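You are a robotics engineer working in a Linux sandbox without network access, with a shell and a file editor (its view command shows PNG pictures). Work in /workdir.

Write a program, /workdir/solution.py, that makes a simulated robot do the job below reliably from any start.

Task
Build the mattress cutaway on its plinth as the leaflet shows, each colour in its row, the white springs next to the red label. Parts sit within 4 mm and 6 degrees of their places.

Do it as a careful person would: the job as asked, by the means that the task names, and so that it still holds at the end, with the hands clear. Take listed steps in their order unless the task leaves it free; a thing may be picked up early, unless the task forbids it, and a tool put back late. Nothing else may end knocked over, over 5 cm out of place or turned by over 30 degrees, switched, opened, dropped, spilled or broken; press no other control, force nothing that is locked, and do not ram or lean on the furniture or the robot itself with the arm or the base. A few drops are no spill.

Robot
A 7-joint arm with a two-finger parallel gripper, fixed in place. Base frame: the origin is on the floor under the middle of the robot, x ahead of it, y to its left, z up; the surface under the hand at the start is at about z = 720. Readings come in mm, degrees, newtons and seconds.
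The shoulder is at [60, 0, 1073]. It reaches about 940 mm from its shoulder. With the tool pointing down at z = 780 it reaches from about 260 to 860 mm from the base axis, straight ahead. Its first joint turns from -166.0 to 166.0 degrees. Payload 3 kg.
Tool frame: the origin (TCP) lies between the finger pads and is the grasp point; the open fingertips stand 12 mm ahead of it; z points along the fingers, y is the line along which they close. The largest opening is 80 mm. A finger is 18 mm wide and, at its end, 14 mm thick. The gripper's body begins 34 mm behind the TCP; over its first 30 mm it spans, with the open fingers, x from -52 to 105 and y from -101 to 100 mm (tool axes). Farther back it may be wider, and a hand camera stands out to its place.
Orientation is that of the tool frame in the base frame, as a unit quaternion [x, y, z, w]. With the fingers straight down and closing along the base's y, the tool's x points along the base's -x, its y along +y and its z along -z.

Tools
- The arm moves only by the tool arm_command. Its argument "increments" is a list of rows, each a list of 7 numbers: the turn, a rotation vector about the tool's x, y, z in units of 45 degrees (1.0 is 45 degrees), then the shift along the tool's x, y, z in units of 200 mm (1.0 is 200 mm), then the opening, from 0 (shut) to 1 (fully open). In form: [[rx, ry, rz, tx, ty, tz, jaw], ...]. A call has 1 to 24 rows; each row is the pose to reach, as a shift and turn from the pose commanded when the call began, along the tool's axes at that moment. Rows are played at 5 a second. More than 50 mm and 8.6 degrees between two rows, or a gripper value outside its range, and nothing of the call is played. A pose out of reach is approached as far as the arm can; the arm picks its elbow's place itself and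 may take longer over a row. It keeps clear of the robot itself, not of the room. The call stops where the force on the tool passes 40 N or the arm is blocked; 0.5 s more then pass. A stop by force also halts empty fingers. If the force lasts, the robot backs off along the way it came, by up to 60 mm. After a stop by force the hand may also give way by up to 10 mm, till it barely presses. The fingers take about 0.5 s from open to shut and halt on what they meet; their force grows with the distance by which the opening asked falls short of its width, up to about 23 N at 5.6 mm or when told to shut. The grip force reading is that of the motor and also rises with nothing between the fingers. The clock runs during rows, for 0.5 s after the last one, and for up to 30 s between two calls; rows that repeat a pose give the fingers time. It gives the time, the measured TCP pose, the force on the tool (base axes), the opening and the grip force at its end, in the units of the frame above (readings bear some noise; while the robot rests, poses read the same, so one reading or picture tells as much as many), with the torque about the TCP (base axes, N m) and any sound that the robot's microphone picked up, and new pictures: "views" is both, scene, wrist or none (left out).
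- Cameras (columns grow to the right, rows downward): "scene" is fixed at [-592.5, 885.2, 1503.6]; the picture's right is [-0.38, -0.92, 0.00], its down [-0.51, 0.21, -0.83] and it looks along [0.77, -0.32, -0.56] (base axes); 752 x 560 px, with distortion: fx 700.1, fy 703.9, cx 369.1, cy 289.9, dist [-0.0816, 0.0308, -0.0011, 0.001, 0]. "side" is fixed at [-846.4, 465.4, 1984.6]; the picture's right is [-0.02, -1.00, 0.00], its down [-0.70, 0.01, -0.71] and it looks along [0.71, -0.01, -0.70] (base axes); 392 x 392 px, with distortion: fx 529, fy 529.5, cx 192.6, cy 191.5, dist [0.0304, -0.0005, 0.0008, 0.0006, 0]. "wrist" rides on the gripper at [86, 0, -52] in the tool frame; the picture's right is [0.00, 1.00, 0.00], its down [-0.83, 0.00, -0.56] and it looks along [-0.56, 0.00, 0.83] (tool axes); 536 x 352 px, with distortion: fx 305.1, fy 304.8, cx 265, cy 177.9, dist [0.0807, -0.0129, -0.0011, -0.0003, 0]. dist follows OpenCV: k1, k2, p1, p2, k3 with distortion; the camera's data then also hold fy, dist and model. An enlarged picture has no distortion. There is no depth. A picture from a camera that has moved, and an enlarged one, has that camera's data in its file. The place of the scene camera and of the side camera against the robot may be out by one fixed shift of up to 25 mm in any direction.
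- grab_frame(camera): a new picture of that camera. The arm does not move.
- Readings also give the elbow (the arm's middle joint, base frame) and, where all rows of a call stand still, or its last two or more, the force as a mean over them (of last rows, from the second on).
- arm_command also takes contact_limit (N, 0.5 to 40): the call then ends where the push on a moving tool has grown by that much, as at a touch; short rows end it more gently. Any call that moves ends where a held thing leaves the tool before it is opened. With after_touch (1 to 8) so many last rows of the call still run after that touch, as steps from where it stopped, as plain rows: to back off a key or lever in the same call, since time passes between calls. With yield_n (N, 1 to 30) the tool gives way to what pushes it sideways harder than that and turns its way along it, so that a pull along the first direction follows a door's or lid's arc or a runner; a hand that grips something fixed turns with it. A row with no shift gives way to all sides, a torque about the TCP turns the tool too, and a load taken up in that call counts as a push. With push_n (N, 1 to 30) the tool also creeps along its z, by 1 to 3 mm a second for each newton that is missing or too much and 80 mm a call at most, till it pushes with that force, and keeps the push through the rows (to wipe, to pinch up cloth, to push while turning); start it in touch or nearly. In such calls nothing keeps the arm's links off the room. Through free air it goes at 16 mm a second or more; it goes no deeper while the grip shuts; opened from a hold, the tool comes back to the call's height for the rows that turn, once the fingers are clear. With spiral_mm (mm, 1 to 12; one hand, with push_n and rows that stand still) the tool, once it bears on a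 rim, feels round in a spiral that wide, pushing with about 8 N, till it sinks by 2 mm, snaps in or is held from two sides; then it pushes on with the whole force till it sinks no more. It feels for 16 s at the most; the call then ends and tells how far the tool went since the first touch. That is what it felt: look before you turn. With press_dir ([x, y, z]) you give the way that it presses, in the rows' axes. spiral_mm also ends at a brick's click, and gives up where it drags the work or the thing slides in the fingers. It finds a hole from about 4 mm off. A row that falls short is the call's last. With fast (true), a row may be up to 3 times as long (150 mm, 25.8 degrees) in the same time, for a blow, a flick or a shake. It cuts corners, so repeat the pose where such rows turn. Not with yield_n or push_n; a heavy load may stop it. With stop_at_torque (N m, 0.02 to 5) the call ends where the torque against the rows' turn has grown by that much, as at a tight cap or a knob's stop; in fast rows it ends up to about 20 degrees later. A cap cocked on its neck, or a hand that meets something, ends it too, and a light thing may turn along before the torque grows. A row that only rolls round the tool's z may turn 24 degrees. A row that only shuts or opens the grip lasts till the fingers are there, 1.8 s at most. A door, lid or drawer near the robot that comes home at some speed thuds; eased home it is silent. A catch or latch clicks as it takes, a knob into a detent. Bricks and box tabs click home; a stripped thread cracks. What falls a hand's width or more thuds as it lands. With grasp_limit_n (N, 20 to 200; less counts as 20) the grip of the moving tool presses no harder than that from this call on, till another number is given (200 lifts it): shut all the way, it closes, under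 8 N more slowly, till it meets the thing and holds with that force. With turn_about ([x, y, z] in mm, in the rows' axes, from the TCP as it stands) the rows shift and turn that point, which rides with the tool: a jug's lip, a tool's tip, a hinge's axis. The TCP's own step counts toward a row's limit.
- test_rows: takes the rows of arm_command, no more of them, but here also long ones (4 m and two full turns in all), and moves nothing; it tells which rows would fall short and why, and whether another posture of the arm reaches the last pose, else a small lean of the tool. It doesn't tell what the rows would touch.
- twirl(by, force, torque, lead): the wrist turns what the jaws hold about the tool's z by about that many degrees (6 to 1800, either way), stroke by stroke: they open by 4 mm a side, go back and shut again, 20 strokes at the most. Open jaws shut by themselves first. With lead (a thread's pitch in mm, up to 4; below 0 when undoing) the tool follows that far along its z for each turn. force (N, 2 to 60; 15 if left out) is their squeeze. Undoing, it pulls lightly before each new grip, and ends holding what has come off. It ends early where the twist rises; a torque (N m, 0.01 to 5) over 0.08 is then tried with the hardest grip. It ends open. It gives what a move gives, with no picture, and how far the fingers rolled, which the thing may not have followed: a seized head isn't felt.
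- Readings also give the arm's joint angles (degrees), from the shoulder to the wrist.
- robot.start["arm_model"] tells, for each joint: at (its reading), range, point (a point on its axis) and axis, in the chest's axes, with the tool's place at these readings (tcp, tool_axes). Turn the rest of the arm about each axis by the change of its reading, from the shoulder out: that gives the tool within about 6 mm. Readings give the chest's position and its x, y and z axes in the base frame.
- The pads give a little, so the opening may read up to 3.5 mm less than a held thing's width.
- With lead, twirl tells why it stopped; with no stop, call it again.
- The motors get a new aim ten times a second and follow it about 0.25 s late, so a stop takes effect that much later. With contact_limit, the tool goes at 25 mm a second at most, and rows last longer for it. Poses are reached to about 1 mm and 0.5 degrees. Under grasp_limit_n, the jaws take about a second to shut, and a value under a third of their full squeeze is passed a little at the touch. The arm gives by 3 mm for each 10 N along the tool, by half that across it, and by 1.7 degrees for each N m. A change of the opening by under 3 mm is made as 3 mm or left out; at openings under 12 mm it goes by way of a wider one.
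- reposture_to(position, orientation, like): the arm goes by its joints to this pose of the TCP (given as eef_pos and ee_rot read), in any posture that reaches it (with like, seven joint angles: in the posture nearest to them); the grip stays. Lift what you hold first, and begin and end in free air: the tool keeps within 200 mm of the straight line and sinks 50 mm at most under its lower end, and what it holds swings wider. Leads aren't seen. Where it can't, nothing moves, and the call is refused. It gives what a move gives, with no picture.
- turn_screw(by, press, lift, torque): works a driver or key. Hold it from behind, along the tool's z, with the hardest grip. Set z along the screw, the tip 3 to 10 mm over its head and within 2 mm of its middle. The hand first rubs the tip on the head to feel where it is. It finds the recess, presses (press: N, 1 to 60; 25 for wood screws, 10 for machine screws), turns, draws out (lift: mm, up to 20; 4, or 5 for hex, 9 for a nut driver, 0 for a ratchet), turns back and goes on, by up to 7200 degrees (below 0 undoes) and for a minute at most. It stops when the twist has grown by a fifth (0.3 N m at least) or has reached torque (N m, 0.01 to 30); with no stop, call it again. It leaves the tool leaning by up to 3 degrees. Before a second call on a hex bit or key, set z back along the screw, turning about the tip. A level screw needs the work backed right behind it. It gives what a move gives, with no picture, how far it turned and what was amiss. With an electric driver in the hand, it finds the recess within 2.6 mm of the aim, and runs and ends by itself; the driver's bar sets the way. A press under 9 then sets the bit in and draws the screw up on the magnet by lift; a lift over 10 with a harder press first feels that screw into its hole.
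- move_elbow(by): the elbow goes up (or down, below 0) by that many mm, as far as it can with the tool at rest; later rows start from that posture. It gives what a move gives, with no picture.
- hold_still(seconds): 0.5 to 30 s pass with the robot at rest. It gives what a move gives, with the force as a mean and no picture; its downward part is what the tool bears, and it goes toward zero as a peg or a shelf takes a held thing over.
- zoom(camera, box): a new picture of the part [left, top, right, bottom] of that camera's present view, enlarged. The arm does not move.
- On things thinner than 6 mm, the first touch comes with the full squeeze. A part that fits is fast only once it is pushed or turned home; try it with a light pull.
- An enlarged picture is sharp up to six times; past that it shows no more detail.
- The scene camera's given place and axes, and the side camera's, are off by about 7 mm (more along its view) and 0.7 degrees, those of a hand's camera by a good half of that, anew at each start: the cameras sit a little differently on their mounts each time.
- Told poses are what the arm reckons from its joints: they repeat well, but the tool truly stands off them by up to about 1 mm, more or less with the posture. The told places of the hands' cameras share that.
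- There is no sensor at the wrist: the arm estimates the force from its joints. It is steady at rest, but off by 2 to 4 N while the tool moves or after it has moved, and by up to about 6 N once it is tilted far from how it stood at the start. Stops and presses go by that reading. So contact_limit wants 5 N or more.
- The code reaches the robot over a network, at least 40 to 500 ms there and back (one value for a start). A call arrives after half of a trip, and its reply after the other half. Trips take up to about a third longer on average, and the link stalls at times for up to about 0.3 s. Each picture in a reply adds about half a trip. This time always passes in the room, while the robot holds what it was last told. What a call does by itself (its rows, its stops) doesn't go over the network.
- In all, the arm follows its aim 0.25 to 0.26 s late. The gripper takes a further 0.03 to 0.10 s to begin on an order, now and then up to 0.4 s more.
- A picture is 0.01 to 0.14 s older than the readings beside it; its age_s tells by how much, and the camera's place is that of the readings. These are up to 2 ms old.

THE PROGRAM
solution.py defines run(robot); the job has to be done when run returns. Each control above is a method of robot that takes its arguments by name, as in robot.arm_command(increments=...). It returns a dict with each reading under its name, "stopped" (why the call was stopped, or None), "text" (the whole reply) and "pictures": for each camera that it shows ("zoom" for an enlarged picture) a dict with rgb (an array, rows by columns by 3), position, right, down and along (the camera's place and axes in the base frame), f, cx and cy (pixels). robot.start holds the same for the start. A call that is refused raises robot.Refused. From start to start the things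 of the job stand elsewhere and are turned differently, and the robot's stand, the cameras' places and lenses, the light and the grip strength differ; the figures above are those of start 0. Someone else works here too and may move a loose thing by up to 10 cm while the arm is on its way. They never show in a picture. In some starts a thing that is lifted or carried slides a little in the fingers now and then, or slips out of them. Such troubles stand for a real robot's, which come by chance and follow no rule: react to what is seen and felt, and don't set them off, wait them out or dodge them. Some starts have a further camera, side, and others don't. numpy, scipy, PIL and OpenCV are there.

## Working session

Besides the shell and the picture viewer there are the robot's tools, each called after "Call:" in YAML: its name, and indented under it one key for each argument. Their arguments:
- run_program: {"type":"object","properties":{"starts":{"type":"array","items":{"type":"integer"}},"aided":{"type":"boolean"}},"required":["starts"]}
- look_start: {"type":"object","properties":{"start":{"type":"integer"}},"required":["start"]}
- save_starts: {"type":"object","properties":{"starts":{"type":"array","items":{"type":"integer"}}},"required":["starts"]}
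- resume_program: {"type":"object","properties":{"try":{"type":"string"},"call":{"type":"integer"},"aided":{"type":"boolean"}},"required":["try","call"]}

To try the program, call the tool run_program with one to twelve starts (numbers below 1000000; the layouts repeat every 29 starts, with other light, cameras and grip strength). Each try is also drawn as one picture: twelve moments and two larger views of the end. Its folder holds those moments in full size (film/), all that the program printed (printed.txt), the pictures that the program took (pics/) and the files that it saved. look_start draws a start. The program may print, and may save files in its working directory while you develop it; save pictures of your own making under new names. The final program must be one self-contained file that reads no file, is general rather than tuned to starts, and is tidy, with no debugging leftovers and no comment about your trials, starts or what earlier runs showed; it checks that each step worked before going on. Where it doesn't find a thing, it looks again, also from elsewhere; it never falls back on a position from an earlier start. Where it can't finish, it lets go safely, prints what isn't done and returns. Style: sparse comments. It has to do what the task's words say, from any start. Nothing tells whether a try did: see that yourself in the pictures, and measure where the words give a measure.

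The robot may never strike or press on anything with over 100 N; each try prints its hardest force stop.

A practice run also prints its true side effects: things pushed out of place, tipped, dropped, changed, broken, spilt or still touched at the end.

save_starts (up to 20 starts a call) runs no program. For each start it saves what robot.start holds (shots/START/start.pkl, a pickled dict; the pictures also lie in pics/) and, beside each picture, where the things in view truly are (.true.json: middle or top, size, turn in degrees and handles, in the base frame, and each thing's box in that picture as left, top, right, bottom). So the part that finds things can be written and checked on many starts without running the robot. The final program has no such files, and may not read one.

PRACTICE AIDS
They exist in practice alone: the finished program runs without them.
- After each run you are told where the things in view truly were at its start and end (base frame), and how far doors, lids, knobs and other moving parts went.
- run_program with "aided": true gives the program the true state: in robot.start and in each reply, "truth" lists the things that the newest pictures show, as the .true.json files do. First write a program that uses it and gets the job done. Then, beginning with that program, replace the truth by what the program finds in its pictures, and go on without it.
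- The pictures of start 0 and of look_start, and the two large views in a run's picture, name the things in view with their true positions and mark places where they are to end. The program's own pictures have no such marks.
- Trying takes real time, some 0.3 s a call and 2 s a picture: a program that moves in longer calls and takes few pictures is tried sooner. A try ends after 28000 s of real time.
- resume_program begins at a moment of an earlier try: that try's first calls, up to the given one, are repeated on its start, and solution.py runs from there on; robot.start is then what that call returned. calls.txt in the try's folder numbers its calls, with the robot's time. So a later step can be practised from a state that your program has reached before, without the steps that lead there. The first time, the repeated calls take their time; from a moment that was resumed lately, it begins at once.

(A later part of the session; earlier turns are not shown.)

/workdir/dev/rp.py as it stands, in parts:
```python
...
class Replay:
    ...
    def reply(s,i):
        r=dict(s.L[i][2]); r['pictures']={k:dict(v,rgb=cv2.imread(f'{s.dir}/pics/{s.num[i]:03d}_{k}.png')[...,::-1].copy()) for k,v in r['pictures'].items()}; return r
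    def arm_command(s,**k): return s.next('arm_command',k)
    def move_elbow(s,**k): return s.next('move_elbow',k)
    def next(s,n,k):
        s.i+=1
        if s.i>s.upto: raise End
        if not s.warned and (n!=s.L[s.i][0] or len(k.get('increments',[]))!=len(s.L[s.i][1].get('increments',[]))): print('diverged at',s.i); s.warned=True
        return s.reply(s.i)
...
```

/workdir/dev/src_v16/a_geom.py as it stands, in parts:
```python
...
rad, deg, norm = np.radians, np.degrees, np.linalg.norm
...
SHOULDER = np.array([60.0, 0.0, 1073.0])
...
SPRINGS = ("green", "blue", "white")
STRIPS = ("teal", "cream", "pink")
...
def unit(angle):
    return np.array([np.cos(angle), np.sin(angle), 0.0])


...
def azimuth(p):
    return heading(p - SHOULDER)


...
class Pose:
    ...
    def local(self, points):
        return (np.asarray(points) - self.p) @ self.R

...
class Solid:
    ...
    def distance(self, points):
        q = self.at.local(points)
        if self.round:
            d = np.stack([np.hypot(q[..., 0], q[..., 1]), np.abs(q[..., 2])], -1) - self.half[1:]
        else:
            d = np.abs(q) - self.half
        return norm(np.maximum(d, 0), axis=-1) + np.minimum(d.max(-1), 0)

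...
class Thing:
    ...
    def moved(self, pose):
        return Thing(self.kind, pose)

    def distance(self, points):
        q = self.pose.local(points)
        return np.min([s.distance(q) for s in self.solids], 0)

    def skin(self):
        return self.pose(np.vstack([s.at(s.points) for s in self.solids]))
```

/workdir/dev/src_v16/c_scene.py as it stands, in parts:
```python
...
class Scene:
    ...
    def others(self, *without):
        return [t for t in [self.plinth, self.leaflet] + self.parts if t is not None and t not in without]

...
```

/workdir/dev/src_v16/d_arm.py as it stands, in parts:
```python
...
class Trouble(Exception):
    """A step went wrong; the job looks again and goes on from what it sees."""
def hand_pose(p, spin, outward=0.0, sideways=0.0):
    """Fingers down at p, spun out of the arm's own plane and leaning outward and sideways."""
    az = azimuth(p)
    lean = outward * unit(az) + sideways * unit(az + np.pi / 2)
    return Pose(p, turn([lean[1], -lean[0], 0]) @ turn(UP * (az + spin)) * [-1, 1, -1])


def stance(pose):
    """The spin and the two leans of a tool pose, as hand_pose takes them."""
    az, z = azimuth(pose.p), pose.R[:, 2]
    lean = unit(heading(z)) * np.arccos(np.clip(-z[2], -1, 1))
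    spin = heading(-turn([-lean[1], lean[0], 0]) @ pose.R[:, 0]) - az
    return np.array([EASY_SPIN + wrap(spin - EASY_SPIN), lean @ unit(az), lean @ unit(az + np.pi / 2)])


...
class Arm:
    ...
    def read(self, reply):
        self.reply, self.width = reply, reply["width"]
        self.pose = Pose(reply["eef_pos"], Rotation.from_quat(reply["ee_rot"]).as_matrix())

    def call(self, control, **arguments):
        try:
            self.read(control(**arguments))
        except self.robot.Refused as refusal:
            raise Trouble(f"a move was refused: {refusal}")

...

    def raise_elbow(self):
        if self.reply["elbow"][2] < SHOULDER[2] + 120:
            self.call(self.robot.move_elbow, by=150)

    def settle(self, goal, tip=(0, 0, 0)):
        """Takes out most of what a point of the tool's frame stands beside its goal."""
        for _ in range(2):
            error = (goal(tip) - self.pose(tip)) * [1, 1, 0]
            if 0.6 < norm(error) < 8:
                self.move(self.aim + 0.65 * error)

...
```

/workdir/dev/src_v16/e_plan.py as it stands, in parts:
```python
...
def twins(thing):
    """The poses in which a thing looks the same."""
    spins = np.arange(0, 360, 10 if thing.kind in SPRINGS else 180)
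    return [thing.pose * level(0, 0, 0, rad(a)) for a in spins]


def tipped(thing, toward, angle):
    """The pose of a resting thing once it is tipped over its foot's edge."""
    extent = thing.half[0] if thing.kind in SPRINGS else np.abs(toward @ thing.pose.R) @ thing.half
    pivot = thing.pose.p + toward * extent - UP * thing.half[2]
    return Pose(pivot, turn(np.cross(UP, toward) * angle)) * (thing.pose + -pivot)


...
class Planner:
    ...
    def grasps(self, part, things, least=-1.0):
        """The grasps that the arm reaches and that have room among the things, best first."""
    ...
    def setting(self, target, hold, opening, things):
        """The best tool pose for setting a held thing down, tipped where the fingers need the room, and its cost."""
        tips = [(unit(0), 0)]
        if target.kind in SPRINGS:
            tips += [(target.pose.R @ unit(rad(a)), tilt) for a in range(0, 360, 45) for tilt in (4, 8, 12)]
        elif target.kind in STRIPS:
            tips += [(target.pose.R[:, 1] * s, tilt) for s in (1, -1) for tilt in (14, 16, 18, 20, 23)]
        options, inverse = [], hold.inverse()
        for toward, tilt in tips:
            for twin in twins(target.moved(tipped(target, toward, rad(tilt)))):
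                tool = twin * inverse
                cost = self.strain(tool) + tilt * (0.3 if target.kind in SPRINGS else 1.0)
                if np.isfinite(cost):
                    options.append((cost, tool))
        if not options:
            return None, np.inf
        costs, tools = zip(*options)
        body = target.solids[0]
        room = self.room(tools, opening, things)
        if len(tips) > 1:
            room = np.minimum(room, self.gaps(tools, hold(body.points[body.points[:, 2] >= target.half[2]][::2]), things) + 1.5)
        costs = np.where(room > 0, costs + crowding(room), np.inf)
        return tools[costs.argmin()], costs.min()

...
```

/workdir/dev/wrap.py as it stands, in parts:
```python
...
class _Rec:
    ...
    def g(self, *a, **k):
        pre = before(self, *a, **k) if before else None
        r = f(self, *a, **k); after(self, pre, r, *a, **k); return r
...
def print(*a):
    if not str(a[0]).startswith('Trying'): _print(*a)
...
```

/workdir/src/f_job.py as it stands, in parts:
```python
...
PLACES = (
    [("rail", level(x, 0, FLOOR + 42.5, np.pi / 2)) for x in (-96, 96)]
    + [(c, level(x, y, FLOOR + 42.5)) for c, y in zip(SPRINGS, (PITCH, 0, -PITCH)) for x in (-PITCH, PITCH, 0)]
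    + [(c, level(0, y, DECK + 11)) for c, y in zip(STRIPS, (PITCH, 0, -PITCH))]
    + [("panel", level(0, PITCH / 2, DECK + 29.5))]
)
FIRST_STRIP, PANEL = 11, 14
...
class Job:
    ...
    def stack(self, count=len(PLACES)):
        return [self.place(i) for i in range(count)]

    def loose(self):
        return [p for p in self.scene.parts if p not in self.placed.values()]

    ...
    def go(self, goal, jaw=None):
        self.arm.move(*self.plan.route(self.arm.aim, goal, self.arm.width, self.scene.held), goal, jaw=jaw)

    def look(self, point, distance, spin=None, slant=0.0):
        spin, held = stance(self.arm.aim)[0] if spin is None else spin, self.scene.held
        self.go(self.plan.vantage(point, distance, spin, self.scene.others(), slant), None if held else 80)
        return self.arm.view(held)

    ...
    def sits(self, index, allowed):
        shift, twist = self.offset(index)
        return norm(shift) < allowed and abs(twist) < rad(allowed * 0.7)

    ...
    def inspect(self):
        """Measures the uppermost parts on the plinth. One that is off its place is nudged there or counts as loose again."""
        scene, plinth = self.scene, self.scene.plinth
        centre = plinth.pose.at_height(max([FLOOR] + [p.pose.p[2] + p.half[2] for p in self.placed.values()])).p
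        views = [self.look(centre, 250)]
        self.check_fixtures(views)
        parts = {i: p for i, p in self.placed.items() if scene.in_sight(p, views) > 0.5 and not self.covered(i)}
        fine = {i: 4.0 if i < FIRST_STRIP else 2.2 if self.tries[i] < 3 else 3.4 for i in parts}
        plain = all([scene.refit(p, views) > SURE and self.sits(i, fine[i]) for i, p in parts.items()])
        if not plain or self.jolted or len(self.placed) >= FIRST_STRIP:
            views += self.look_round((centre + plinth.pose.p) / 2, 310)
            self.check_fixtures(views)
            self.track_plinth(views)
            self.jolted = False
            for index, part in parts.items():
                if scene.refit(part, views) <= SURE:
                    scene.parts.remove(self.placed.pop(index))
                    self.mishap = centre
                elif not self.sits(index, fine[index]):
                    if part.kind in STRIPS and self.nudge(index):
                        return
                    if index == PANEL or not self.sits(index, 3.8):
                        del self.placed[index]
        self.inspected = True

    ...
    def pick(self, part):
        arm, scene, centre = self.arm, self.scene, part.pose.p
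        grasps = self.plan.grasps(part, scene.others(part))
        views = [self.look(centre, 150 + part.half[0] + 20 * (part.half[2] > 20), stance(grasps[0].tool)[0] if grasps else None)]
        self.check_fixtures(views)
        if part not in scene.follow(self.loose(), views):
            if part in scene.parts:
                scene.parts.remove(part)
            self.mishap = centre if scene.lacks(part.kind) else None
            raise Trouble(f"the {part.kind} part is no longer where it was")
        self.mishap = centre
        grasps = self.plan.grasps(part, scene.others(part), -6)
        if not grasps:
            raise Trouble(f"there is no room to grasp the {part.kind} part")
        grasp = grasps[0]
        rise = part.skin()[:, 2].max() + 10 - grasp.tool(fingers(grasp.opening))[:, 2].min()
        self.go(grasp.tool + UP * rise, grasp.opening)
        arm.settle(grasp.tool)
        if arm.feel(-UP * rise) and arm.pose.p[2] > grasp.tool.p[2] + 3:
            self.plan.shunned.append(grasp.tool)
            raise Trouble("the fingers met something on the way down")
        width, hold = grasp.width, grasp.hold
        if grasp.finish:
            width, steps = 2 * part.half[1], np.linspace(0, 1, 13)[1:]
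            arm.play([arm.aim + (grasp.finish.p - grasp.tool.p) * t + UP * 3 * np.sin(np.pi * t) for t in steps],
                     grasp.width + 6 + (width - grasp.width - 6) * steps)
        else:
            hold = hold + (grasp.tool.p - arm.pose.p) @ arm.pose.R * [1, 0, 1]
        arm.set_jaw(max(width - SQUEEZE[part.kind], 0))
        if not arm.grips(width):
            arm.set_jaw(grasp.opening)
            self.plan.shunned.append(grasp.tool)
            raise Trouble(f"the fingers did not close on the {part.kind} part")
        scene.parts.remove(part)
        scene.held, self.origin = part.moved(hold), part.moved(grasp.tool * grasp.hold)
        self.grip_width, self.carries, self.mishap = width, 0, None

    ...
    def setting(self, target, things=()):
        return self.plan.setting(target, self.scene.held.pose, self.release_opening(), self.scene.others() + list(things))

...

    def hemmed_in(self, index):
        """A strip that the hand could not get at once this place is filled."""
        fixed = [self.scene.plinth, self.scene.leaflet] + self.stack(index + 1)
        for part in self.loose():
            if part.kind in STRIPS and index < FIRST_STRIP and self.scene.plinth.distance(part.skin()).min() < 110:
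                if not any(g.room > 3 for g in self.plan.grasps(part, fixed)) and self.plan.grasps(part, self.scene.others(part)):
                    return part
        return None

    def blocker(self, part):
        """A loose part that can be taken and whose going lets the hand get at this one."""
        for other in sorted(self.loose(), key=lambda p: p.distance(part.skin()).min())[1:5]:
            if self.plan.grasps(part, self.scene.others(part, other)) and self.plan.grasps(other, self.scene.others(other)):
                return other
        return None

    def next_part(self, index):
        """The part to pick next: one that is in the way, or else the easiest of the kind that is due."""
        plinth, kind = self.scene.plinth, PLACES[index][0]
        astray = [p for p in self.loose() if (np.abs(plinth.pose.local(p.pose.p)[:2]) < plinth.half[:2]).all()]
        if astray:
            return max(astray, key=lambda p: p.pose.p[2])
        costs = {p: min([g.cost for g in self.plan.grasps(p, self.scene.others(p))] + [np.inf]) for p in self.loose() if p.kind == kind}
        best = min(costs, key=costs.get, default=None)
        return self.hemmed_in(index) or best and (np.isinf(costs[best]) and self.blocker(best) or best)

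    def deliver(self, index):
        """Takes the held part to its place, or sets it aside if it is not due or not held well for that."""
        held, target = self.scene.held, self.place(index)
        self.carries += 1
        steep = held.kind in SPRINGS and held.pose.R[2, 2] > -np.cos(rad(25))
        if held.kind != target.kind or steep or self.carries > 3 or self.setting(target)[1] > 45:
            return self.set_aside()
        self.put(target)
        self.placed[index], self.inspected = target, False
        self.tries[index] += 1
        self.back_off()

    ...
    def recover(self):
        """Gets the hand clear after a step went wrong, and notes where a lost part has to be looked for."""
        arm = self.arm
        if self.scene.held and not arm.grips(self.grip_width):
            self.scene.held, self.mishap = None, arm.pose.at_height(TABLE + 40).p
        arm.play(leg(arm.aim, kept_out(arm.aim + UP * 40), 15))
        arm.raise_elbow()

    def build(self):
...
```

```bash
cd /workdir && cat > dev/ed.py <<'EOF'
class F:
    def __init__(s,p): s.p='/workdir/'+p; s.s=open(s.p).read()
    def rep(s,a,b):
        assert s.s.count(a)==1,(s.s.count(a),a)
        s.s=s.s.replace(a,b); return s
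    def cut(s,a,b,new):
        i=s.s.index(a); j=s.s.index(b,i); s.s=s.s[:i]+new+s.s[j:]; return s
    def save(s): open(s.p,'w').write(s.s)
EOF
cd dev && python3 - <<'EOF'
from ed import F
f=F('src/d_arm.py')
f.cut("    def raise_elbow(self):","    def settle(",'''    def wound_up(self):
        return abs(self.reply["joint angles"][2]) > 35

    def unwind(self):
        """Takes the posture with the elbow on top; the tool ends where it stands."""
        like = [deg(azimuth(self.aim.p)), -10, 0, 140, 0, 50, -deg(stance(self.aim)[0])]
        self.call(self.robot.reposture_to, position=self.aim.p.tolist(), like=like,
                  orientation=Rotation.from_matrix(self.aim.R).as_quat().tolist())
        if self.reply["stopped"]:
            self.aim = self.pose
            raise Trouble(self.reply["stopped"])

''')
f.save()
f=F('src/e_plan.py')
f.rep("""            for twin in twins(target.moved(tipped(target, toward, rad(tilt)))):
""","""            lead = toward * tilt * 0.06 * (target.kind in SPRINGS)
            for twin in twins(target.moved(tipped(target, toward, rad(tilt)) + lead)):
""")
f.save()
f=F('src/f_job.py')
f.rep('''    def look(self, point''','''    def unwind(self):
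        """Straightens the arm's posture, high over the bench's front, once its elbow has wandered to the side."""
        arm = self.arm
        if arm.wound_up():
            self.go(hand_pose(SHOULDER + 460 * unit(azimuth(arm.aim.p)), np.clip(stance(arm.aim)[0], rad(-45), rad(135))))
            arm.unwind()

    def look(self, point''')
f.rep("""                    if index == PANEL or not self.sits(index, 3.8):""","""                    if index == PANEL or not self.sits(index, 5.0 if index < FIRST_STRIP else 3.8):""")
f.rep("""        grasp = grasps[0]
""","""        grasp = grasps[0]
        self.plan.shunned.append(grasp.tool)
""")
f.rep("""            self.plan.shunned.append(grasp.tool)
            raise Trouble("the fingers met""","""            raise Trouble("the fingers met""")
f.rep("""            self.plan.shunned.append(grasp.tool)
            raise Trouble(f"the fingers did""","""            raise Trouble(f"the fingers did""")
f.rep("""        scene.parts.remove(part)
        scene.held, self.origin""","""        self.plan.shunned.pop()
        scene.parts.remove(part)
        scene.held, self.origin""")
f.rep("""        arm, scene, centre = self.arm, self.scene, part.pose.p
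""","""        arm, scene, centre = self.arm, self.scene, part.pose.p
        self.unwind()
""")
f.rep("""        arm.raise_elbow()
""","""        self.unwind()
""")
f.cut("    def next_part(","    def deliver(",'''    def astray(self):
        plinth = self.scene.plinth
        return [p for p in self.loose() if (np.abs(plinth.pose.local(p.pose.p)[:2]) < plinth.half[:2]).all()]

    def next_part(self, index):
        """The part to pick next: one that is in the way, or else the easiest of the kind that is due."""
        due = [p for p in self.loose() if p.kind == PLACES[index][0]]
        parts = sorted(self.astray(), key=lambda p: p.pose.p[2])[-1:] or self.hemmed_in(index) or due
        costs = {p: min([g.cost for g in self.plan.grasps(p, self.scene.others(p))] + [np.inf]) for p in parts}
        best = min(costs, key=costs.get, default=None)
        return best and np.isinf(costs[best]) and self.blocker(best) or best

''')
f.cut("    def hemmed_in(","    def blocker(",'''    def hemmed_in(self, index):
        """The strips that the hand can take now but could not get at once this place is filled."""
        scene = self.scene
        fixed = [scene.plinth, scene.leaflet] + self.stack(index + 1)
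        near = [p for p in self.loose() if p.kind in STRIPS and index < FIRST_STRIP and scene.plinth.distance(p.skin()).min() < 110]
        return [p for p in near if not any(g.room > 3 for g in self.plan.grasps(p, fixed)) and self.plan.grasps(p, scene.others(p))]

''')
f.rep("""        if held.kind != target.kind or steep or self.carries > 3 or self.setting(target)[1] > 45:""","""        if held.kind != target.kind or steep or self.astray() or self.carries > 3 or self.setting(target)[1] > 45:""")
f.save()
f=F('dev/rp.py'); f.rep("    def move_elbow(s,**k): return s.next('move_elbow',k)","    def reposture_to(s,**k): return s.next('reposture_to',k)").save()
EOF
./build.sh wrap; cat > sum.sh <<'EOF'
#!/bin/bash
cd /workdir; for d in runs/$1_*; do echo "== $d"; grep -v "^pick\|put c.*gap \[[-0-9.]*\] \|insp c.*t0 $\|plinth c.*[0-9]  true-model\|STOP.*held thing left" $d/dev.txt | cut -c1-170 | head -${2:-16}; done
EOF
chmod +x sum.sh; python3 -c "
print([(s,s%29) for s in range(145,174)])"
```

```text
1445 solution.py
[(145, 0), (146, 1), (147, 2), (148, 3), (149, 4), (150, 5), (151, 6), (152, 7), (153, 8), (154, 9), (155, 10), (156, 11), (157, 12), (158, 13), (159, 14), (160, 15), (161, 16), (162, 17), (163, 18), (164, 19), (165, 20), (166, 21), (167, 22), (168, 23), (169, 24), (170, 25), (171, 26), (172, 27), (173, 28)]
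```

Call:
run_program:
  starts: [145,146,147,148,151,154,156,169,170,171,172,173]
  aided: true

```text
start 145: the program ran to its end; ended at 840 s after 322 calls; force stops 0; side effects: none; picture: runs/019_start145/film.png
truly, at the start (base frame, mm): sample plinth middle [372.0, 390.0, 736.0], turned -52.0 degrees; pocket spring middle [184.0, 614.0, 762.0], turned -48.0 degrees; pocket spring middle [20.0, 621.0, 762.0], turned 41.0 degrees; pocket spring middle [429.0, 597.0, 762.0], turned -147.0 degrees; pocket spring middle [191.0, 520.0, 762.0], turned 44.0 degrees; pocket spring middle [318.0, 824.0, 762.0], turned -76.0 degrees; pocket spring middle [327.0, 608.0, 762.0], turned 83.0 degrees; pocket spring middle [337.0, 712.0, 762.0], turned -26.0 degrees; pocket spring middle [107.0, 578.0, 762.0], turned 52.0 degrees; pocket spring middle [125.0, 695.0, 762.0], turned -89.0 degrees; foam edge rail middle [668.0, 70.0, 762.0], turned -33.0 degrees; foam edge rail middle [815.0, 193.0, 762.0], turned -43.0 degrees; foam strip middle [581.0, 211.0, 731.0], turned -40.0 degrees; foam strip middle [630.0, 282.0, 731.0], turned -44.0 degrees; foam strip middle [512.0, 144.0, 731.0], turned -48.0 degrees; quilted top panel middle [786.0, 406.0, 738.0], turned -38.0 degrees
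truly, at the end (base frame, mm): sample plinth middle [372.0, 390.0, 736.0], turned -52.0 degrees; pocket spring middle [295.0, 402.0, 784.0], turned -83.0 degrees; pocket spring middle [364.0, 313.0, 784.0], turned 68.0 degrees; pocket spring middle [328.0, 359.0, 784.0], turned -165.0 degrees; foam edge rail middle [313.0, 467.0, 784.0], turned -52.0 degrees; foam edge rail middle [432.0, 315.0, 784.0], turned -52.0 degrees; foam strip middle [329.0, 357.0, 838.0], turned -52.0 degrees; foam strip middle [371.0, 390.0, 838.0], turned -52.0 degrees; foam strip middle [415.0, 424.0, 838.0], turned -52.0 degrees; quilted top panel middle [393.0, 407.0, 867.0], turned -52.0 degrees
The cutaway is built.
calls 323 robot s 838 cpu 54

start 146: the program ran to its end; ended at 691 s after 296 calls; force stops 0; side effects: none; picture: runs/019_start146/film.png
truly, at the start (base frame, mm): sample plinth middle [425.0, 448.0, 736.0], turned 140.0 degrees; pocket spring middle [159.0, 641.0, 762.0], turned 161.0 degrees; pocket spring middle [42.0, 611.0, 762.0], turned 17.0 degrees; pocket spring middle [307.0, 627.0, 762.0], turned 111.0 degrees; pocket spring middle [202.0, 416.0, 762.0], turned -157.0 degrees; pocket spring middle [187.0, 804.0, 762.0], turned -157.0 degrees; pocket spring middle [234.0, 528.0, 762.0], turned -87.0 degrees; pocket spring middle [236.0, 684.0, 762.0], turned -1.0 degrees; pocket spring middle [115.0, 532.0, 762.0], turned -58.0 degrees; pocket spring middle [92.0, 692.0, 762.0], turned 120.0 degrees; foam edge rail middle [749.0, 89.0, 762.0], turned -97.0 degrees; foam edge rail middle [916.0, 237.0, 762.0], turned -180.0 degrees; foam strip middle [543.0, 163.0, 731.0], turned -31.0 degrees; foam strip middle [630.0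, 259.0, 731.0], turned -44.0 degrees; foam strip middle [346.0, 298.0, 731.0], turned 139.0 degrees; quilted top panel middle [760.0, 383.0, 738.0], turned -7.0 degrees
truly, at the end (base frame, mm): sample plinth middle [425.0, 448.0, 736.0], turned 140.0 degrees; pocket spring middle [432.0, 373.0, 784.0], turned 7.0 degrees; pocket spring middle [349.0, 442.0, 784.0], turned -64.0 degrees; pocket spring middle [390.0, 408.0, 784.0], turned 105.0 degrees; foam edge rail middle [499.0, 389.0, 784.0], turned -40.0 degrees; foam edge rail middle [351.0, 511.0, 784.0], turned 140.0 degrees; foam strip middle [460.0, 491.0, 838.0], turned -40.0 degrees; foam strip middle [426.0, 450.0, 838.0], turned -40.0 degrees; foam strip middle [391.0, 408.0, 838.0], turned 141.0 degrees; quilted top panel middle [408.0, 430.0, 867.0], turned 141.0 degrees; mattress cutaway leaflet middle [549.0, 670.0, 853.0], turned -51.0 degrees
The cutaway is built.
calls 297 robot s 690 cpu 52

start 147: the program ran to its end; ended at 989 s after 410 calls; force stops 0; side effects: none; picture: runs/019_start147/film.png
truly, at the start (base frame, mm): sample plinth middle [382.0, 255.0, 736.0], turned 140.0 degrees; pocket spring middle [128.0, 518.0, 762.0], turned -128.0 degrees; pocket spring middle [19.0, 519.0, 762.0], turned 164.0 degrees; pocket spring middle [399.0, 472.0, 762.0], turned -102.0 degrees; pocket spring middle [212.0, 335.0, 762.0], turned -126.0 degrees; pocket spring middle [260.0, 707.0, 762.0], turned 28.0 degrees; pocket spring middle [237.0, 420.0, 762.0], turned -69.0 degrees; pocket spring middle [325.0, 567.0, 762.0], turned -111.0 degrees; pocket spring middle [71.0, 444.0, 762.0], turned 99.0 degrees; pocket spring middle [207.0, 591.0, 762.0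], turned -33.0 degrees; foam edge rail middle [658.0, -79.0, 762.0], turned -44.0 degrees; foam edge rail middle [731.0, 304.0, 762.0], turned 132.0 degrees; foam strip middle [582.0, 75.0, 731.0], turned -45.0 degrees; foam strip middle [635.0, 120.0, 731.0], turned -44.0 degrees; foam strip middle [519.0, -9.0, 731.0], turned -52.0 degrees; quilted top panel middle [793.0, 202.0, 738.0], turned -151.0 degrees
truly, at the end (base frame, mm): sample plinth middle [382.0, 255.0, 736.0], turned 140.0 degrees; pocket spring middle [347.0, 215.0, 784.0], turned -107.0 degrees; pocket spring middle [388.0, 180.0, 784.0], turned 96.0 degrees; pocket spring middle [306.0, 250.0, 784.0], turned -33.0 degrees; foam edge rail middle [457.0, 194.0, 784.0], turned -40.0 degrees; foam edge rail middle [310.0, 318.0, 784.0], turned -40.0 degrees; foam strip middle [417.0, 297.0, 838.0], turned -40.0 degrees; foam strip middle [383.0, 257.0, 838.0], turned -40.0 degrees; foam strip middle [348.0, 215.0, 838.0], turned -40.0 degrees; quilted top panel middle [365.0, 236.0, 867.0], turned -40.0 degrees
The cutaway is built.
calls 411 robot s 988 cpu 77

start 148: the program ran to its end; ended at 665 s after 274 calls; force stops 0; side effects: none; picture: runs/019_start148/film.png
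truly, at the start (base frame, mm): sample plinth middle [453.0, 297.0, 736.0], turned 29.0 degrees; pocket spring middle [415.0, 606.0, 762.0], turned -11.0 degrees; pocket spring middle [338.0, 669.0, 762.0], turned -22.0 degrees; pocket spring middle [555.0, 514.0, 762.0], turned 1.0 degrees; pocket spring middle [321.0, 490.0, 762.0], turned 124.0 degrees; pocket spring middle [488.0, 603.0, 762.0], turned -106.0 degrees; pocket spring middle [473.0, 518.0, 762.0], turned 135.0 degrees; pocket spring middle [575.0, 616.0, 762.0], turned 70.0 degrees; pocket spring middle [313.0, 590.0, 762.0], turned 22.0 degrees; pocket spring middle [436.0, 699.0, 762.0], turned 68.0 degrees; foam edge rail middle [454.0, -216.0, 762.0], turned 31.0 degrees; foam edge rail middle [615.0, -225.0, 762.0], turned 97.0 degrees; foam strip middle [390.0, 27.0, 731.0], turned -89.0 degrees; foam strip middle [505.0, 21.0, 731.0], turned -75.0 degrees; foam strip middle [311.0, -18.0, 731.0], turned -90.0 degrees; quilted top panel middle [694.0, -51.0, 738.0], turned -108.0 degrees
truly, at the end (base frame, mm): sample plinth middle [453.0, 297.0, 736.0], turned 29.0 degrees; pocket spring middle [479.0, 248.0, 784.0], turned -70.0 degrees; pocket spring middle [430.0, 224.0, 784.0], turned -138.0 degrees; pocket spring middle [525.0, 278.0, 784.0], turned -23.0 degrees; pocket spring middle [453.0, 298.0, 784.0], turned 111.0 degrees; pocket spring middle [501.0, 322.0, 784.0], turned -167.0 degrees; pocket spring middle [404.0, 271.0, 784.0], turned 8.0 degrees; pocket spring middle [426.0, 345.0, 784.0], turned 49.0 degrees; pocket spring middle [379.0, 319.0, 784.0], turned -37.0 degrees; pocket spring middle [474.0, 370.0, 784.0], turned 52.0 degrees; foam edge rail middle [536.0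, 344.0, 784.0], turned -152.0 degrees; foam edge rail middle [368.0, 251.0, 784.0], turned -151.0 degrees; foam strip middle [390.0, 27.0, 731.0], turned -89.0 degrees; foam strip middle [505.0, 21.0, 731.0], turned -75.0 degrees; foam strip middle [405.0, -142.0, 731.0], turned -172.0 degrees; quilted top panel middle [694.0, -51.0, 738.0], turned -108.0 degrees
Not done: teal, cream, pink, panel.
^^^^^^^^^^^^^
  File "solution.py", line 710, in move
    raise Trouble(stopped)
<run_path>.Trouble: the arm fell short

calls 275 robot s 664 cpu 51

start 151: the program ran to its end; ended at 995 s after 374 calls; force stops 0; side effects: none; picture: runs/019_start151/film.png
truly, at the start (base frame, mm): sample plinth middle [333.0, 369.0, 736.0], turned -138.0 degrees; pocket spring middle [112.0, 640.0, 762.0], turned -38.0 degrees; pocket spring middle [44.0, 605.0, 762.0], turned 34.0 degrees; pocket spring middle [277.0, 551.0, 762.0], turned -83.0 degrees; pocket spring middle [92.0, 501.0, 762.0], turned 2.0 degrees; pocket spring middle [168.0, 839.0, 762.0], turned -97.0 degrees; pocket spring middle [178.0, 577.0, 762.0], turned 34.0 degrees; pocket spring middle [160.0, 707.0, 762.0], turned -103.0 degrees; pocket spring middle [-15.0, 553.0, 762.0], turned 153.0 degrees; pocket spring middle [95.0, 778.0, 762.0], turned 152.0 degrees; foam edge rail middle [605.0, 48.0, 762.0], turned 121.0 degrees; foam edge rail middle [734.0, 146.0, 762.0], turned -166.0 degrees; foam strip middle [507.0, 184.0, 731.0], turned -45.0 degrees; foam strip middle [587.0, 298.0, 731.0], turned -73.0 degrees; foam strip middle [445.0, 117.0, 731.0], turned -48.0 degrees; quilted top panel middle [686.0, 440.0, 738.0], turned -54.0 degrees
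truly, at the end (base frame, mm): sample plinth middle [333.0, 369.0, 736.0], turned -138.0 degrees; pocket spring middle [296.0, 410.0, 784.0], turned -89.0 degrees; pocket spring middle [256.0, 372.0, 784.0], turned -36.0 degrees; pocket spring middle [335.0, 445.0, 784.0], turned -22.0 degrees; pocket spring middle [409.0, 367.0, 784.0], turned -149.0 degrees; pocket spring middle [330.0, 293.0, 784.0], turned 47.0 degrees; pocket spring middle [369.0, 330.0, 784.0], turned 85.0 degrees; foam edge rail middle [403.0, 434.0, 784.0], turned -138.0 degrees; foam edge rail middle [261.0, 305.0, 784.0], turned -138.0 degrees; foam strip middle [296.0, 410.0, 838.0], turned -137.0 degrees; foam strip middle [333.0, 370.0, 838.0], turned -138.0 degrees; foam strip middle [369.0, 330.0, 838.0], turned -138.0 degrees; quilted top panel middle [351.0, 349.0, 867.0], turned -138.0 degrees
The cutaway is built.
calls 375 robot s 993 cpu 61

start 154: the program ran to its end; ended at 772 s after 308 calls; force stops 0; side effects: none; picture: runs/019_start154/film.png
truly, at the start (base frame, mm): sample plinth middle [491.0, 172.0, 736.0], turned 178.0 degrees; pocket spring middle [517.0, 547.0, 762.0], turned -87.0 degrees; pocket spring middle [372.0, 625.0, 762.0], turned 136.0 degrees; pocket spring middle [595.0, 417.0, 762.0], turned 106.0 degrees; pocket spring middle [399.0, 369.0, 762.0], turned -99.0 degrees; pocket spring middle [618.0, 611.0, 762.0], turned 84.0 degrees; pocket spring middle [515.0, 407.0, 762.0], turned -86.0 degrees; pocket spring middle [587.0, 494.0, 762.0], turned 109.0 degrees; pocket spring middle [388.0, 515.0, 762.0], turned 40.0 degrees; pocket spring middle [471.0, 668.0, 762.0], turned 67.0 degrees; foam edge rail middle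 [423.0, -237.0, 762.0], turned -97.0 degrees; foam edge rail middle [682.0, -183.0, 762.0], turned -110.0 degrees; foam strip middle [445.0, -59.0, 731.0], turned -90.0 degrees; foam strip middle [535.0, -68.0, 731.0], turned -101.0 degrees; foam strip middle [354.0, -58.0, 731.0], turned 98.0 degrees; quilted top panel middle [747.0, -42.0, 738.0], turned 8.0 degrees
truly, at the end (base frame, mm): sample plinth middle [491.0, 172.0, 736.0], turned 178.0 degrees; pocket spring middle [440.0, 228.0, 784.0], turned -142.0 degrees; pocket spring middle [548.0, 224.0, 784.0], turned 166.0 degrees; pocket spring middle [494.0, 227.0, 784.0], turned 65.0 degrees; pocket spring middle [544.0, 115.0, 784.0], turned 39.0 degrees; pocket spring middle [436.0, 120.0, 784.0], turned -51.0 degrees; pocket spring middle [489.0, 117.0, 784.0], turned 4.0 degrees; foam edge rail middle [588.0, 169.0, 784.0], turned -2.0 degrees; foam edge rail middle [396.0, 176.0, 784.0], turned -2.0 degrees; foam strip middle [494.0, 226.0, 838.0], turned 178.0 degrees; foam strip middle [492.0, 173.0, 838.0], turned 178.0 degrees; foam strip middle [489.0, 118.0, 838.0], turned -2.0 degrees; quilted top panel middle [491.0, 146.0, 867.0], turned -2.0 degrees; mattress cutaway leaflet middle [776.0, 267.0, 853.0], turned -93.0 degrees
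The cutaway is built.
calls 309 robot s 770 cpu 50

start 156: the program ran to its end; ended at 1078 s after 475 calls; force stops 1, the hardest at 40 N; side effects: none; picture: runs/019_start156/film.png
truly, at the start (base frame, mm): sample plinth middle [439.0, 419.0, 736.0], turned -133.0 degrees; pocket spring middle [183.0, 628.0, 762.0], turned -132.0 degrees; pocket spring middle [4.0, 581.0, 762.0], turned -168.0 degrees; pocket spring middle [307.0, 608.0, 762.0], turned 32.0 degrees; pocket spring middle [213.0, 442.0, 762.0], turned 150.0 degrees; pocket spring middle [164.0, 792.0, 762.0], turned -20.0 degrees; pocket spring middle [259.0, 539.0, 762.0], turned -126.0 degrees; pocket spring middle [267.0, 708.0, 762.0], turned 7.0 degrees; pocket spring middle [127.0, 533.0, 762.0], turned 45.0 degrees; pocket spring middle [81.0, 651.0, 762.0], turned -19.0 degrees; foam edge rail middle [670.0, 28.0, 762.0], turned -54.0 degrees; foam edge rail middle [863.0, 201.0, 762.0], turned -31.0 degrees; foam strip middle [557.0, 198.0, 731.0], turned -41.0 degrees; foam strip middle [666.0, 237.0, 731.0], turned -32.0 degrees; foam strip middle [485.0, 140.0, 731.0], turned -48.0 degrees; quilted top panel middle [809.0, 369.0, 738.0], turned -159.0 degrees
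truly, at the end (base frame, mm): sample plinth middle [439.0, 419.0, 736.0], turned -133.0 degrees; pocket spring middle [478.0, 383.0, 784.0], turned -30.0 degrees; pocket spring middle [441.0, 342.0, 784.0], turned -23.0 degrees; pocket spring middle [517.0, 421.0, 784.0], turned -81.0 degrees; foam edge rail middle [504.0, 489.0, 784.0], turned 46.0 degrees; foam edge rail middle [372.0, 349.0, 784.0], turned 46.0 degrees; foam strip middle [399.0, 457.0, 838.0], turned -134.0 degrees; foam strip middle [439.0, 418.0, 838.0], turned -133.0 degrees; foam strip middle [478.0, 382.0, 838.0], turned -133.0 degrees; quilted top panel middle [459.0, 400.0, 867.0], turned -133.0 degrees; mattress cutaway leaflet middle [588.0, 661.0, 853.0], turned -49.0 degrees
The cutaway is built.
calls 476 robot s 1077 cpu 70

start 169: the program ran to its end; ended at 995 s after 420 calls; force stops 0; side effects: none; picture: runs/019_start169/film.png
truly, at the start (base frame, mm): sample plinth middle [503.0, 454.0, 736.0], turned -49.0 degrees; pocket spring middle [228.0, 605.0, 762.0], turned -25.0 degrees; pocket spring middle [134.0, 599.0, 762.0], turned -49.0 degrees; pocket spring middle [403.0, 629.0, 762.0], turned -28.0 degrees; pocket spring middle [363.0, 361.0, 762.0], turned 132.0 degrees; pocket spring middle [265.0, 782.0, 762.0], turned 2.0 degrees; pocket spring middle [331.0, 578.0, 762.0], turned 159.0 degrees; pocket spring middle [333.0, 728.0, 762.0], turned 49.0 degrees; pocket spring middle [262.0, 486.0, 762.0], turned 73.0 degrees; pocket spring middle [214.0, 702.0, 762.0], turned 126.0 degrees; foam edge rail middle [820.0, 86.0, 762.0], turned 80.0 degrees; foam edge rail middle [913.0, 226.0, 762.0], turned -149.0 degrees; foam strip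 middle [631.0, 221.0, 731.0], turned -44.0 degrees; foam strip middle [690.0, 272.0, 731.0], turned -41.0 degrees; foam strip middle [488.0, 225.0, 731.0], turned 136.0 degrees; quilted top panel middle [826.0, 380.0, 738.0], turned 47.0 degrees
truly, at the end (base frame, mm): sample plinth middle [503.0, 453.0, 736.0], turned -49.0 degrees; pocket spring middle [499.0, 377.0, 784.0], turned 28.0 degrees; pocket spring middle [427.0, 460.0, 784.0], turned -85.0 degrees; pocket spring middle [463.0, 418.0, 784.0], turned -21.0 degrees; foam edge rail middle [440.0, 526.0, 784.0], turned 131.0 degrees; foam edge rail middle [566.0, 381.0, 784.0], turned 131.0 degrees; foam strip middle [463.0, 418.0, 838.0], turned -48.0 degrees; foam strip middle [503.0, 453.0, 838.0], turned -48.0 degrees; foam strip middle [544.0, 490.0, 838.0], turned 132.0 degrees; quilted top panel middle [524.0, 471.0, 867.0], turned 132.0 degrees; mattress cutaway leaflet middle [582.0, 704.0, 853.0], turned -40.0 degrees
The cutaway is built.
calls 421 robot s 993 cpu 57

start 170: the program ran to its end; ended at 784 s after 307 calls; force stops 0; side effects: none; picture: runs/019_start170/film.png
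truly, at the start (base frame, mm): sample plinth middle [448.0, 348.0, 736.0], turned -125.0 degrees; pocket spring middle [239.0, 568.0, 762.0], turned -52.0 degrees; pocket spring middle [99.0, 572.0, 762.0], turned 56.0 degrees; pocket spring middle [398.0, 533.0, 762.0], turned 159.0 degrees; pocket spring middle [242.0, 397.0, 762.0], turned -118.0 degrees; pocket spring middle [299.0, 733.0, 762.0], turned 10.0 degrees; pocket spring middle [293.0, 511.0, 762.0], turned -163.0 degrees; pocket spring middle [340.0, 610.0, 762.0], turned 49.0 degrees; pocket spring middle [163.0, 529.0, 762.0], turned -46.0 degrees; pocket spring middle [195.0, 637.0, 762.0], turned 109.0 degrees; foam edge rail middle [723.0, -26.0, 762.0], turned -39.0 degrees; foam edge rail middle [939.0, 141.0, 762.0], turned -160.0 degrees; foam strip middle [646.0, 131.0, 731.0], turned -41.0 degrees; foam strip middle [697.0, 189.0, 731.0], turned -45.0 degrees; foam strip middle [550.0, 87.0, 731.0], turned 124.0 degrees; quilted top panel middle [774.0, 266.0, 738.0], turned -45.0 degrees
truly, at the end (base frame, mm): sample plinth middle [448.0, 348.0, 736.0], turned -125.0 degrees; pocket spring middle [373.0, 333.0, 784.0], turned -77.0 degrees; pocket spring middle [435.0, 423.0, 784.0], turned -62.0 degrees; pocket spring middle [404.0, 380.0, 784.0], turned 97.0 degrees; foam edge rail middle [503.0, 427.0, 784.0], turned 55.0 degrees; foam edge rail middle [393.0, 269.0, 784.0], turned -125.0 degrees; foam strip middle [403.0, 380.0, 838.0], turned -125.0 degrees; foam strip middle [448.0, 350.0, 838.0], turned -125.0 degrees; foam strip middle [491.0, 318.0, 838.0], turned 55.0 degrees; quilted top panel middle [470.0, 334.0, 867.0], turned -125.0 degrees; mattress cutaway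 leaflet middle [612.0, 585.0, 853.0], turned -46.0 degrees
The cutaway is built.
calls 308 robot s 783 cpu 54

start 171: the program ran to its end; ended at 685 s after 299 calls; force stops 0; side effects: none; picture: runs/019_start171/film.png
truly, at the start (base frame, mm): sample plinth middle [475.0, 391.0, 736.0], turned -23.0 degrees; pocket spring middle [268.0, 594.0, 762.0], turned -39.0 degrees; pocket spring middle [122.0, 582.0, 762.0], turned 18.0 degrees; pocket spring middle [520.0, 607.0, 762.0], turned -161.0 degrees; pocket spring middle [303.0, 508.0, 762.0], turned 152.0 degrees; pocket spring middle [319.0, 743.0, 762.0], turned 51.0 degrees; pocket spring middle [364.0, 629.0, 762.0], turned -134.0 degrees; pocket spring middle [399.0, 697.0, 762.0], turned -90.0 degrees; pocket spring middle [195.0, 538.0, 762.0], turned 49.0 degrees; pocket spring middle [232.0, 674.0, 762.0], turned -130.0 degrees; foam edge rail middle [780.0, 76.0, 762.0], turned 136.0 degrees; foam edge rail middle [927.0, 197.0, 762.0], turned 140.0 degrees; foam strip middle [675.0, 167.0, 731.0], turned -45.0 degrees; foam strip middle [720.0, 236.0, 731.0], turned -49.0 degrees; foam strip middle [604.0, 116.0, 731.0], turned -51.0 degrees; quilted top panel middle [810.0, 302.0, 738.0], turned -45.0 degrees
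truly, at the end (base frame, mm): sample plinth middle [475.0, 391.0, 736.0], turned -23.0 degrees; pocket spring middle [403.0, 365.0, 784.0], turned -39.0 degrees; pocket spring middle [505.0, 321.0, 784.0], turned -91.0 degrees; pocket spring middle [454.0, 342.0, 784.0], turned -118.0 degrees; foam edge rail middle [387.0, 428.0, 784.0], turned 157.0 degrees; foam edge rail middle [563.0, 353.0, 784.0], turned 157.0 degrees; foam strip middle [454.0, 343.0, 838.0], turned -24.0 degrees; foam strip middle [476.0, 391.0, 838.0], turned -23.0 degrees; foam strip middle [497.0, 441.0, 838.0], turned -23.0 degrees; quilted top panel middle [485.0, 416.0, 867.0], turned -23.0 degrees
The cutaway is built.
calls 300 robot s 684 cpu 47

start 172: the program ran to its end; ended at 824 s after 343 calls; force stops 0; side effects: none; picture: runs/019_start172/film.png
truly, at the start (base frame, mm): sample plinth middle [438.0, 324.0, 736.0], turned 46.0 degrees; pocket spring middle [157.0, 556.0, 762.0], turned -45.0 degrees; pocket spring middle [21.0, 521.0, 762.0], turned 5.0 degrees; pocket spring middle [379.0, 594.0, 762.0], turned -32.0 degrees; pocket spring middle [332.0, 446.0, 762.0], turned 50.0 degrees; pocket spring middle [257.0, 758.0, 762.0], turned 11.0 degrees; pocket spring middle [225.0, 354.0, 762.0], turned 9.0 degrees; pocket spring middle [273.0, 653.0, 762.0], turned 4.0 degrees; pocket spring middle [169.0, 424.0, 762.0], turned 77.0 degrees; pocket spring middle [94.0, 597.0, 762.0], turned -174.0 degrees; foam edge rail middle [668.0, -53.0, 762.0], turned -80.0 degrees; foam edge rail middle [890.0, 154.0, 762.0], turned -84.0 degrees; foam strip middle [563.0, 130.0, 731.0], turned -54.0 degrees; foam strip middle [671.0, 196.0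, 731.0], turned -50.0 degrees; foam strip middle [502.0, 61.0, 731.0], turned -44.0 degrees; quilted top panel middle [790.0, 344.0, 738.0], turned 29.0 degrees
truly, at the end (base frame, mm): sample plinth middle [438.0, 324.0, 736.0], turned 46.0 degrees; pocket spring middle [516.0, 327.0, 784.0], turned -87.0 degrees; pocket spring middle [441.0, 248.0, 784.0], turned -130.0 degrees; pocket spring middle [479.0, 286.0, 784.0], turned -116.0 degrees; foam edge rail middle [372.0, 255.0, 784.0], turned 46.0 degrees; foam edge rail middle [506.0, 392.0, 784.0], turned 46.0 degrees; foam strip middle [478.0, 285.0, 838.0], turned -134.0 degrees; foam strip middle [440.0, 324.0, 838.0], turned -134.0 degrees; foam strip middle [401.0, 362.0, 838.0], turned -134.0 degrees; quilted top panel middle [420.0, 342.0, 867.0], turned 46.0 degrees
The cutaway is built.
calls 344 robot s 822 cpu 54

start 173: the program ran to its end; ended at 670 s after 289 calls; force stops 0; side effects: none; picture: runs/019_start173/film.png
truly, at the start (base frame, mm): sample plinth middle [431.0, 363.0, 736.0], turned -42.0 degrees; pocket spring middle [169.0, 600.0, 762.0], turned -51.0 degrees; pocket spring middle [8.0, 535.0, 762.0], turned -2.0 degrees; pocket spring middle [363.0, 563.0, 762.0], turned -67.0 degrees; pocket spring middle [201.0, 449.0, 762.0], turned 93.0 degrees; pocket spring middle [200.0, 701.0, 762.0], turned 125.0 degrees; pocket spring middle [286.0, 496.0, 762.0], turned -47.0 degrees; pocket spring middle [311.0, 617.0, 762.0], turned -122.0 degrees; pocket spring middle [111.0, 516.0, 762.0], turned 38.0 degrees; pocket spring middle [58.0, 644.0, 762.0], turned -14.0 degrees; foam edge rail middle [692.0, 33.0, 762.0], turned -57.0 degrees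; foam edge rail middle [828.0, 201.0, 762.0], turned 170.0 degrees; foam strip middle [563.0, 124.0, 731.0], turned -43.0 degrees; foam strip middle [621.0, 192.0, 731.0], turned -45.0 degrees; foam strip middle [449.0, 115.0, 731.0], turned -48.0 degrees; quilted top panel middle [746.0, 330.0, 738.0], turned -129.0 degrees
truly, at the end (base frame, mm): sample plinth middle [431.0, 363.0, 736.0], turned -42.0 degrees; pocket spring middle [437.0, 287.0, 784.0], turned 178.0 degrees; pocket spring middle [354.0, 360.0, 784.0], turned -44.0 degrees; pocket spring middle [394.0, 324.0, 784.0], turned -42.0 degrees; foam edge rail middle [359.0, 427.0, 784.0], turned -42.0 degrees; foam edge rail middle [503.0, 299.0, 784.0], turned 139.0 degrees; foam strip middle [395.0, 323.0, 838.0], turned -42.0 degrees; foam strip middle [431.0, 363.0, 838.0], turned -42.0 degrees; foam strip middle [466.0, 404.0, 838.0], turned -41.0 degrees; quilted top panel middle [449.0, 383.0, 867.0], turned -42.0 degrees; mattress cutaway leaflet middle [552.0, 609.0, 853.0], turned -45.0 degrees
The cutaway is built.
calls 290 robot s 669 cpu 53
```

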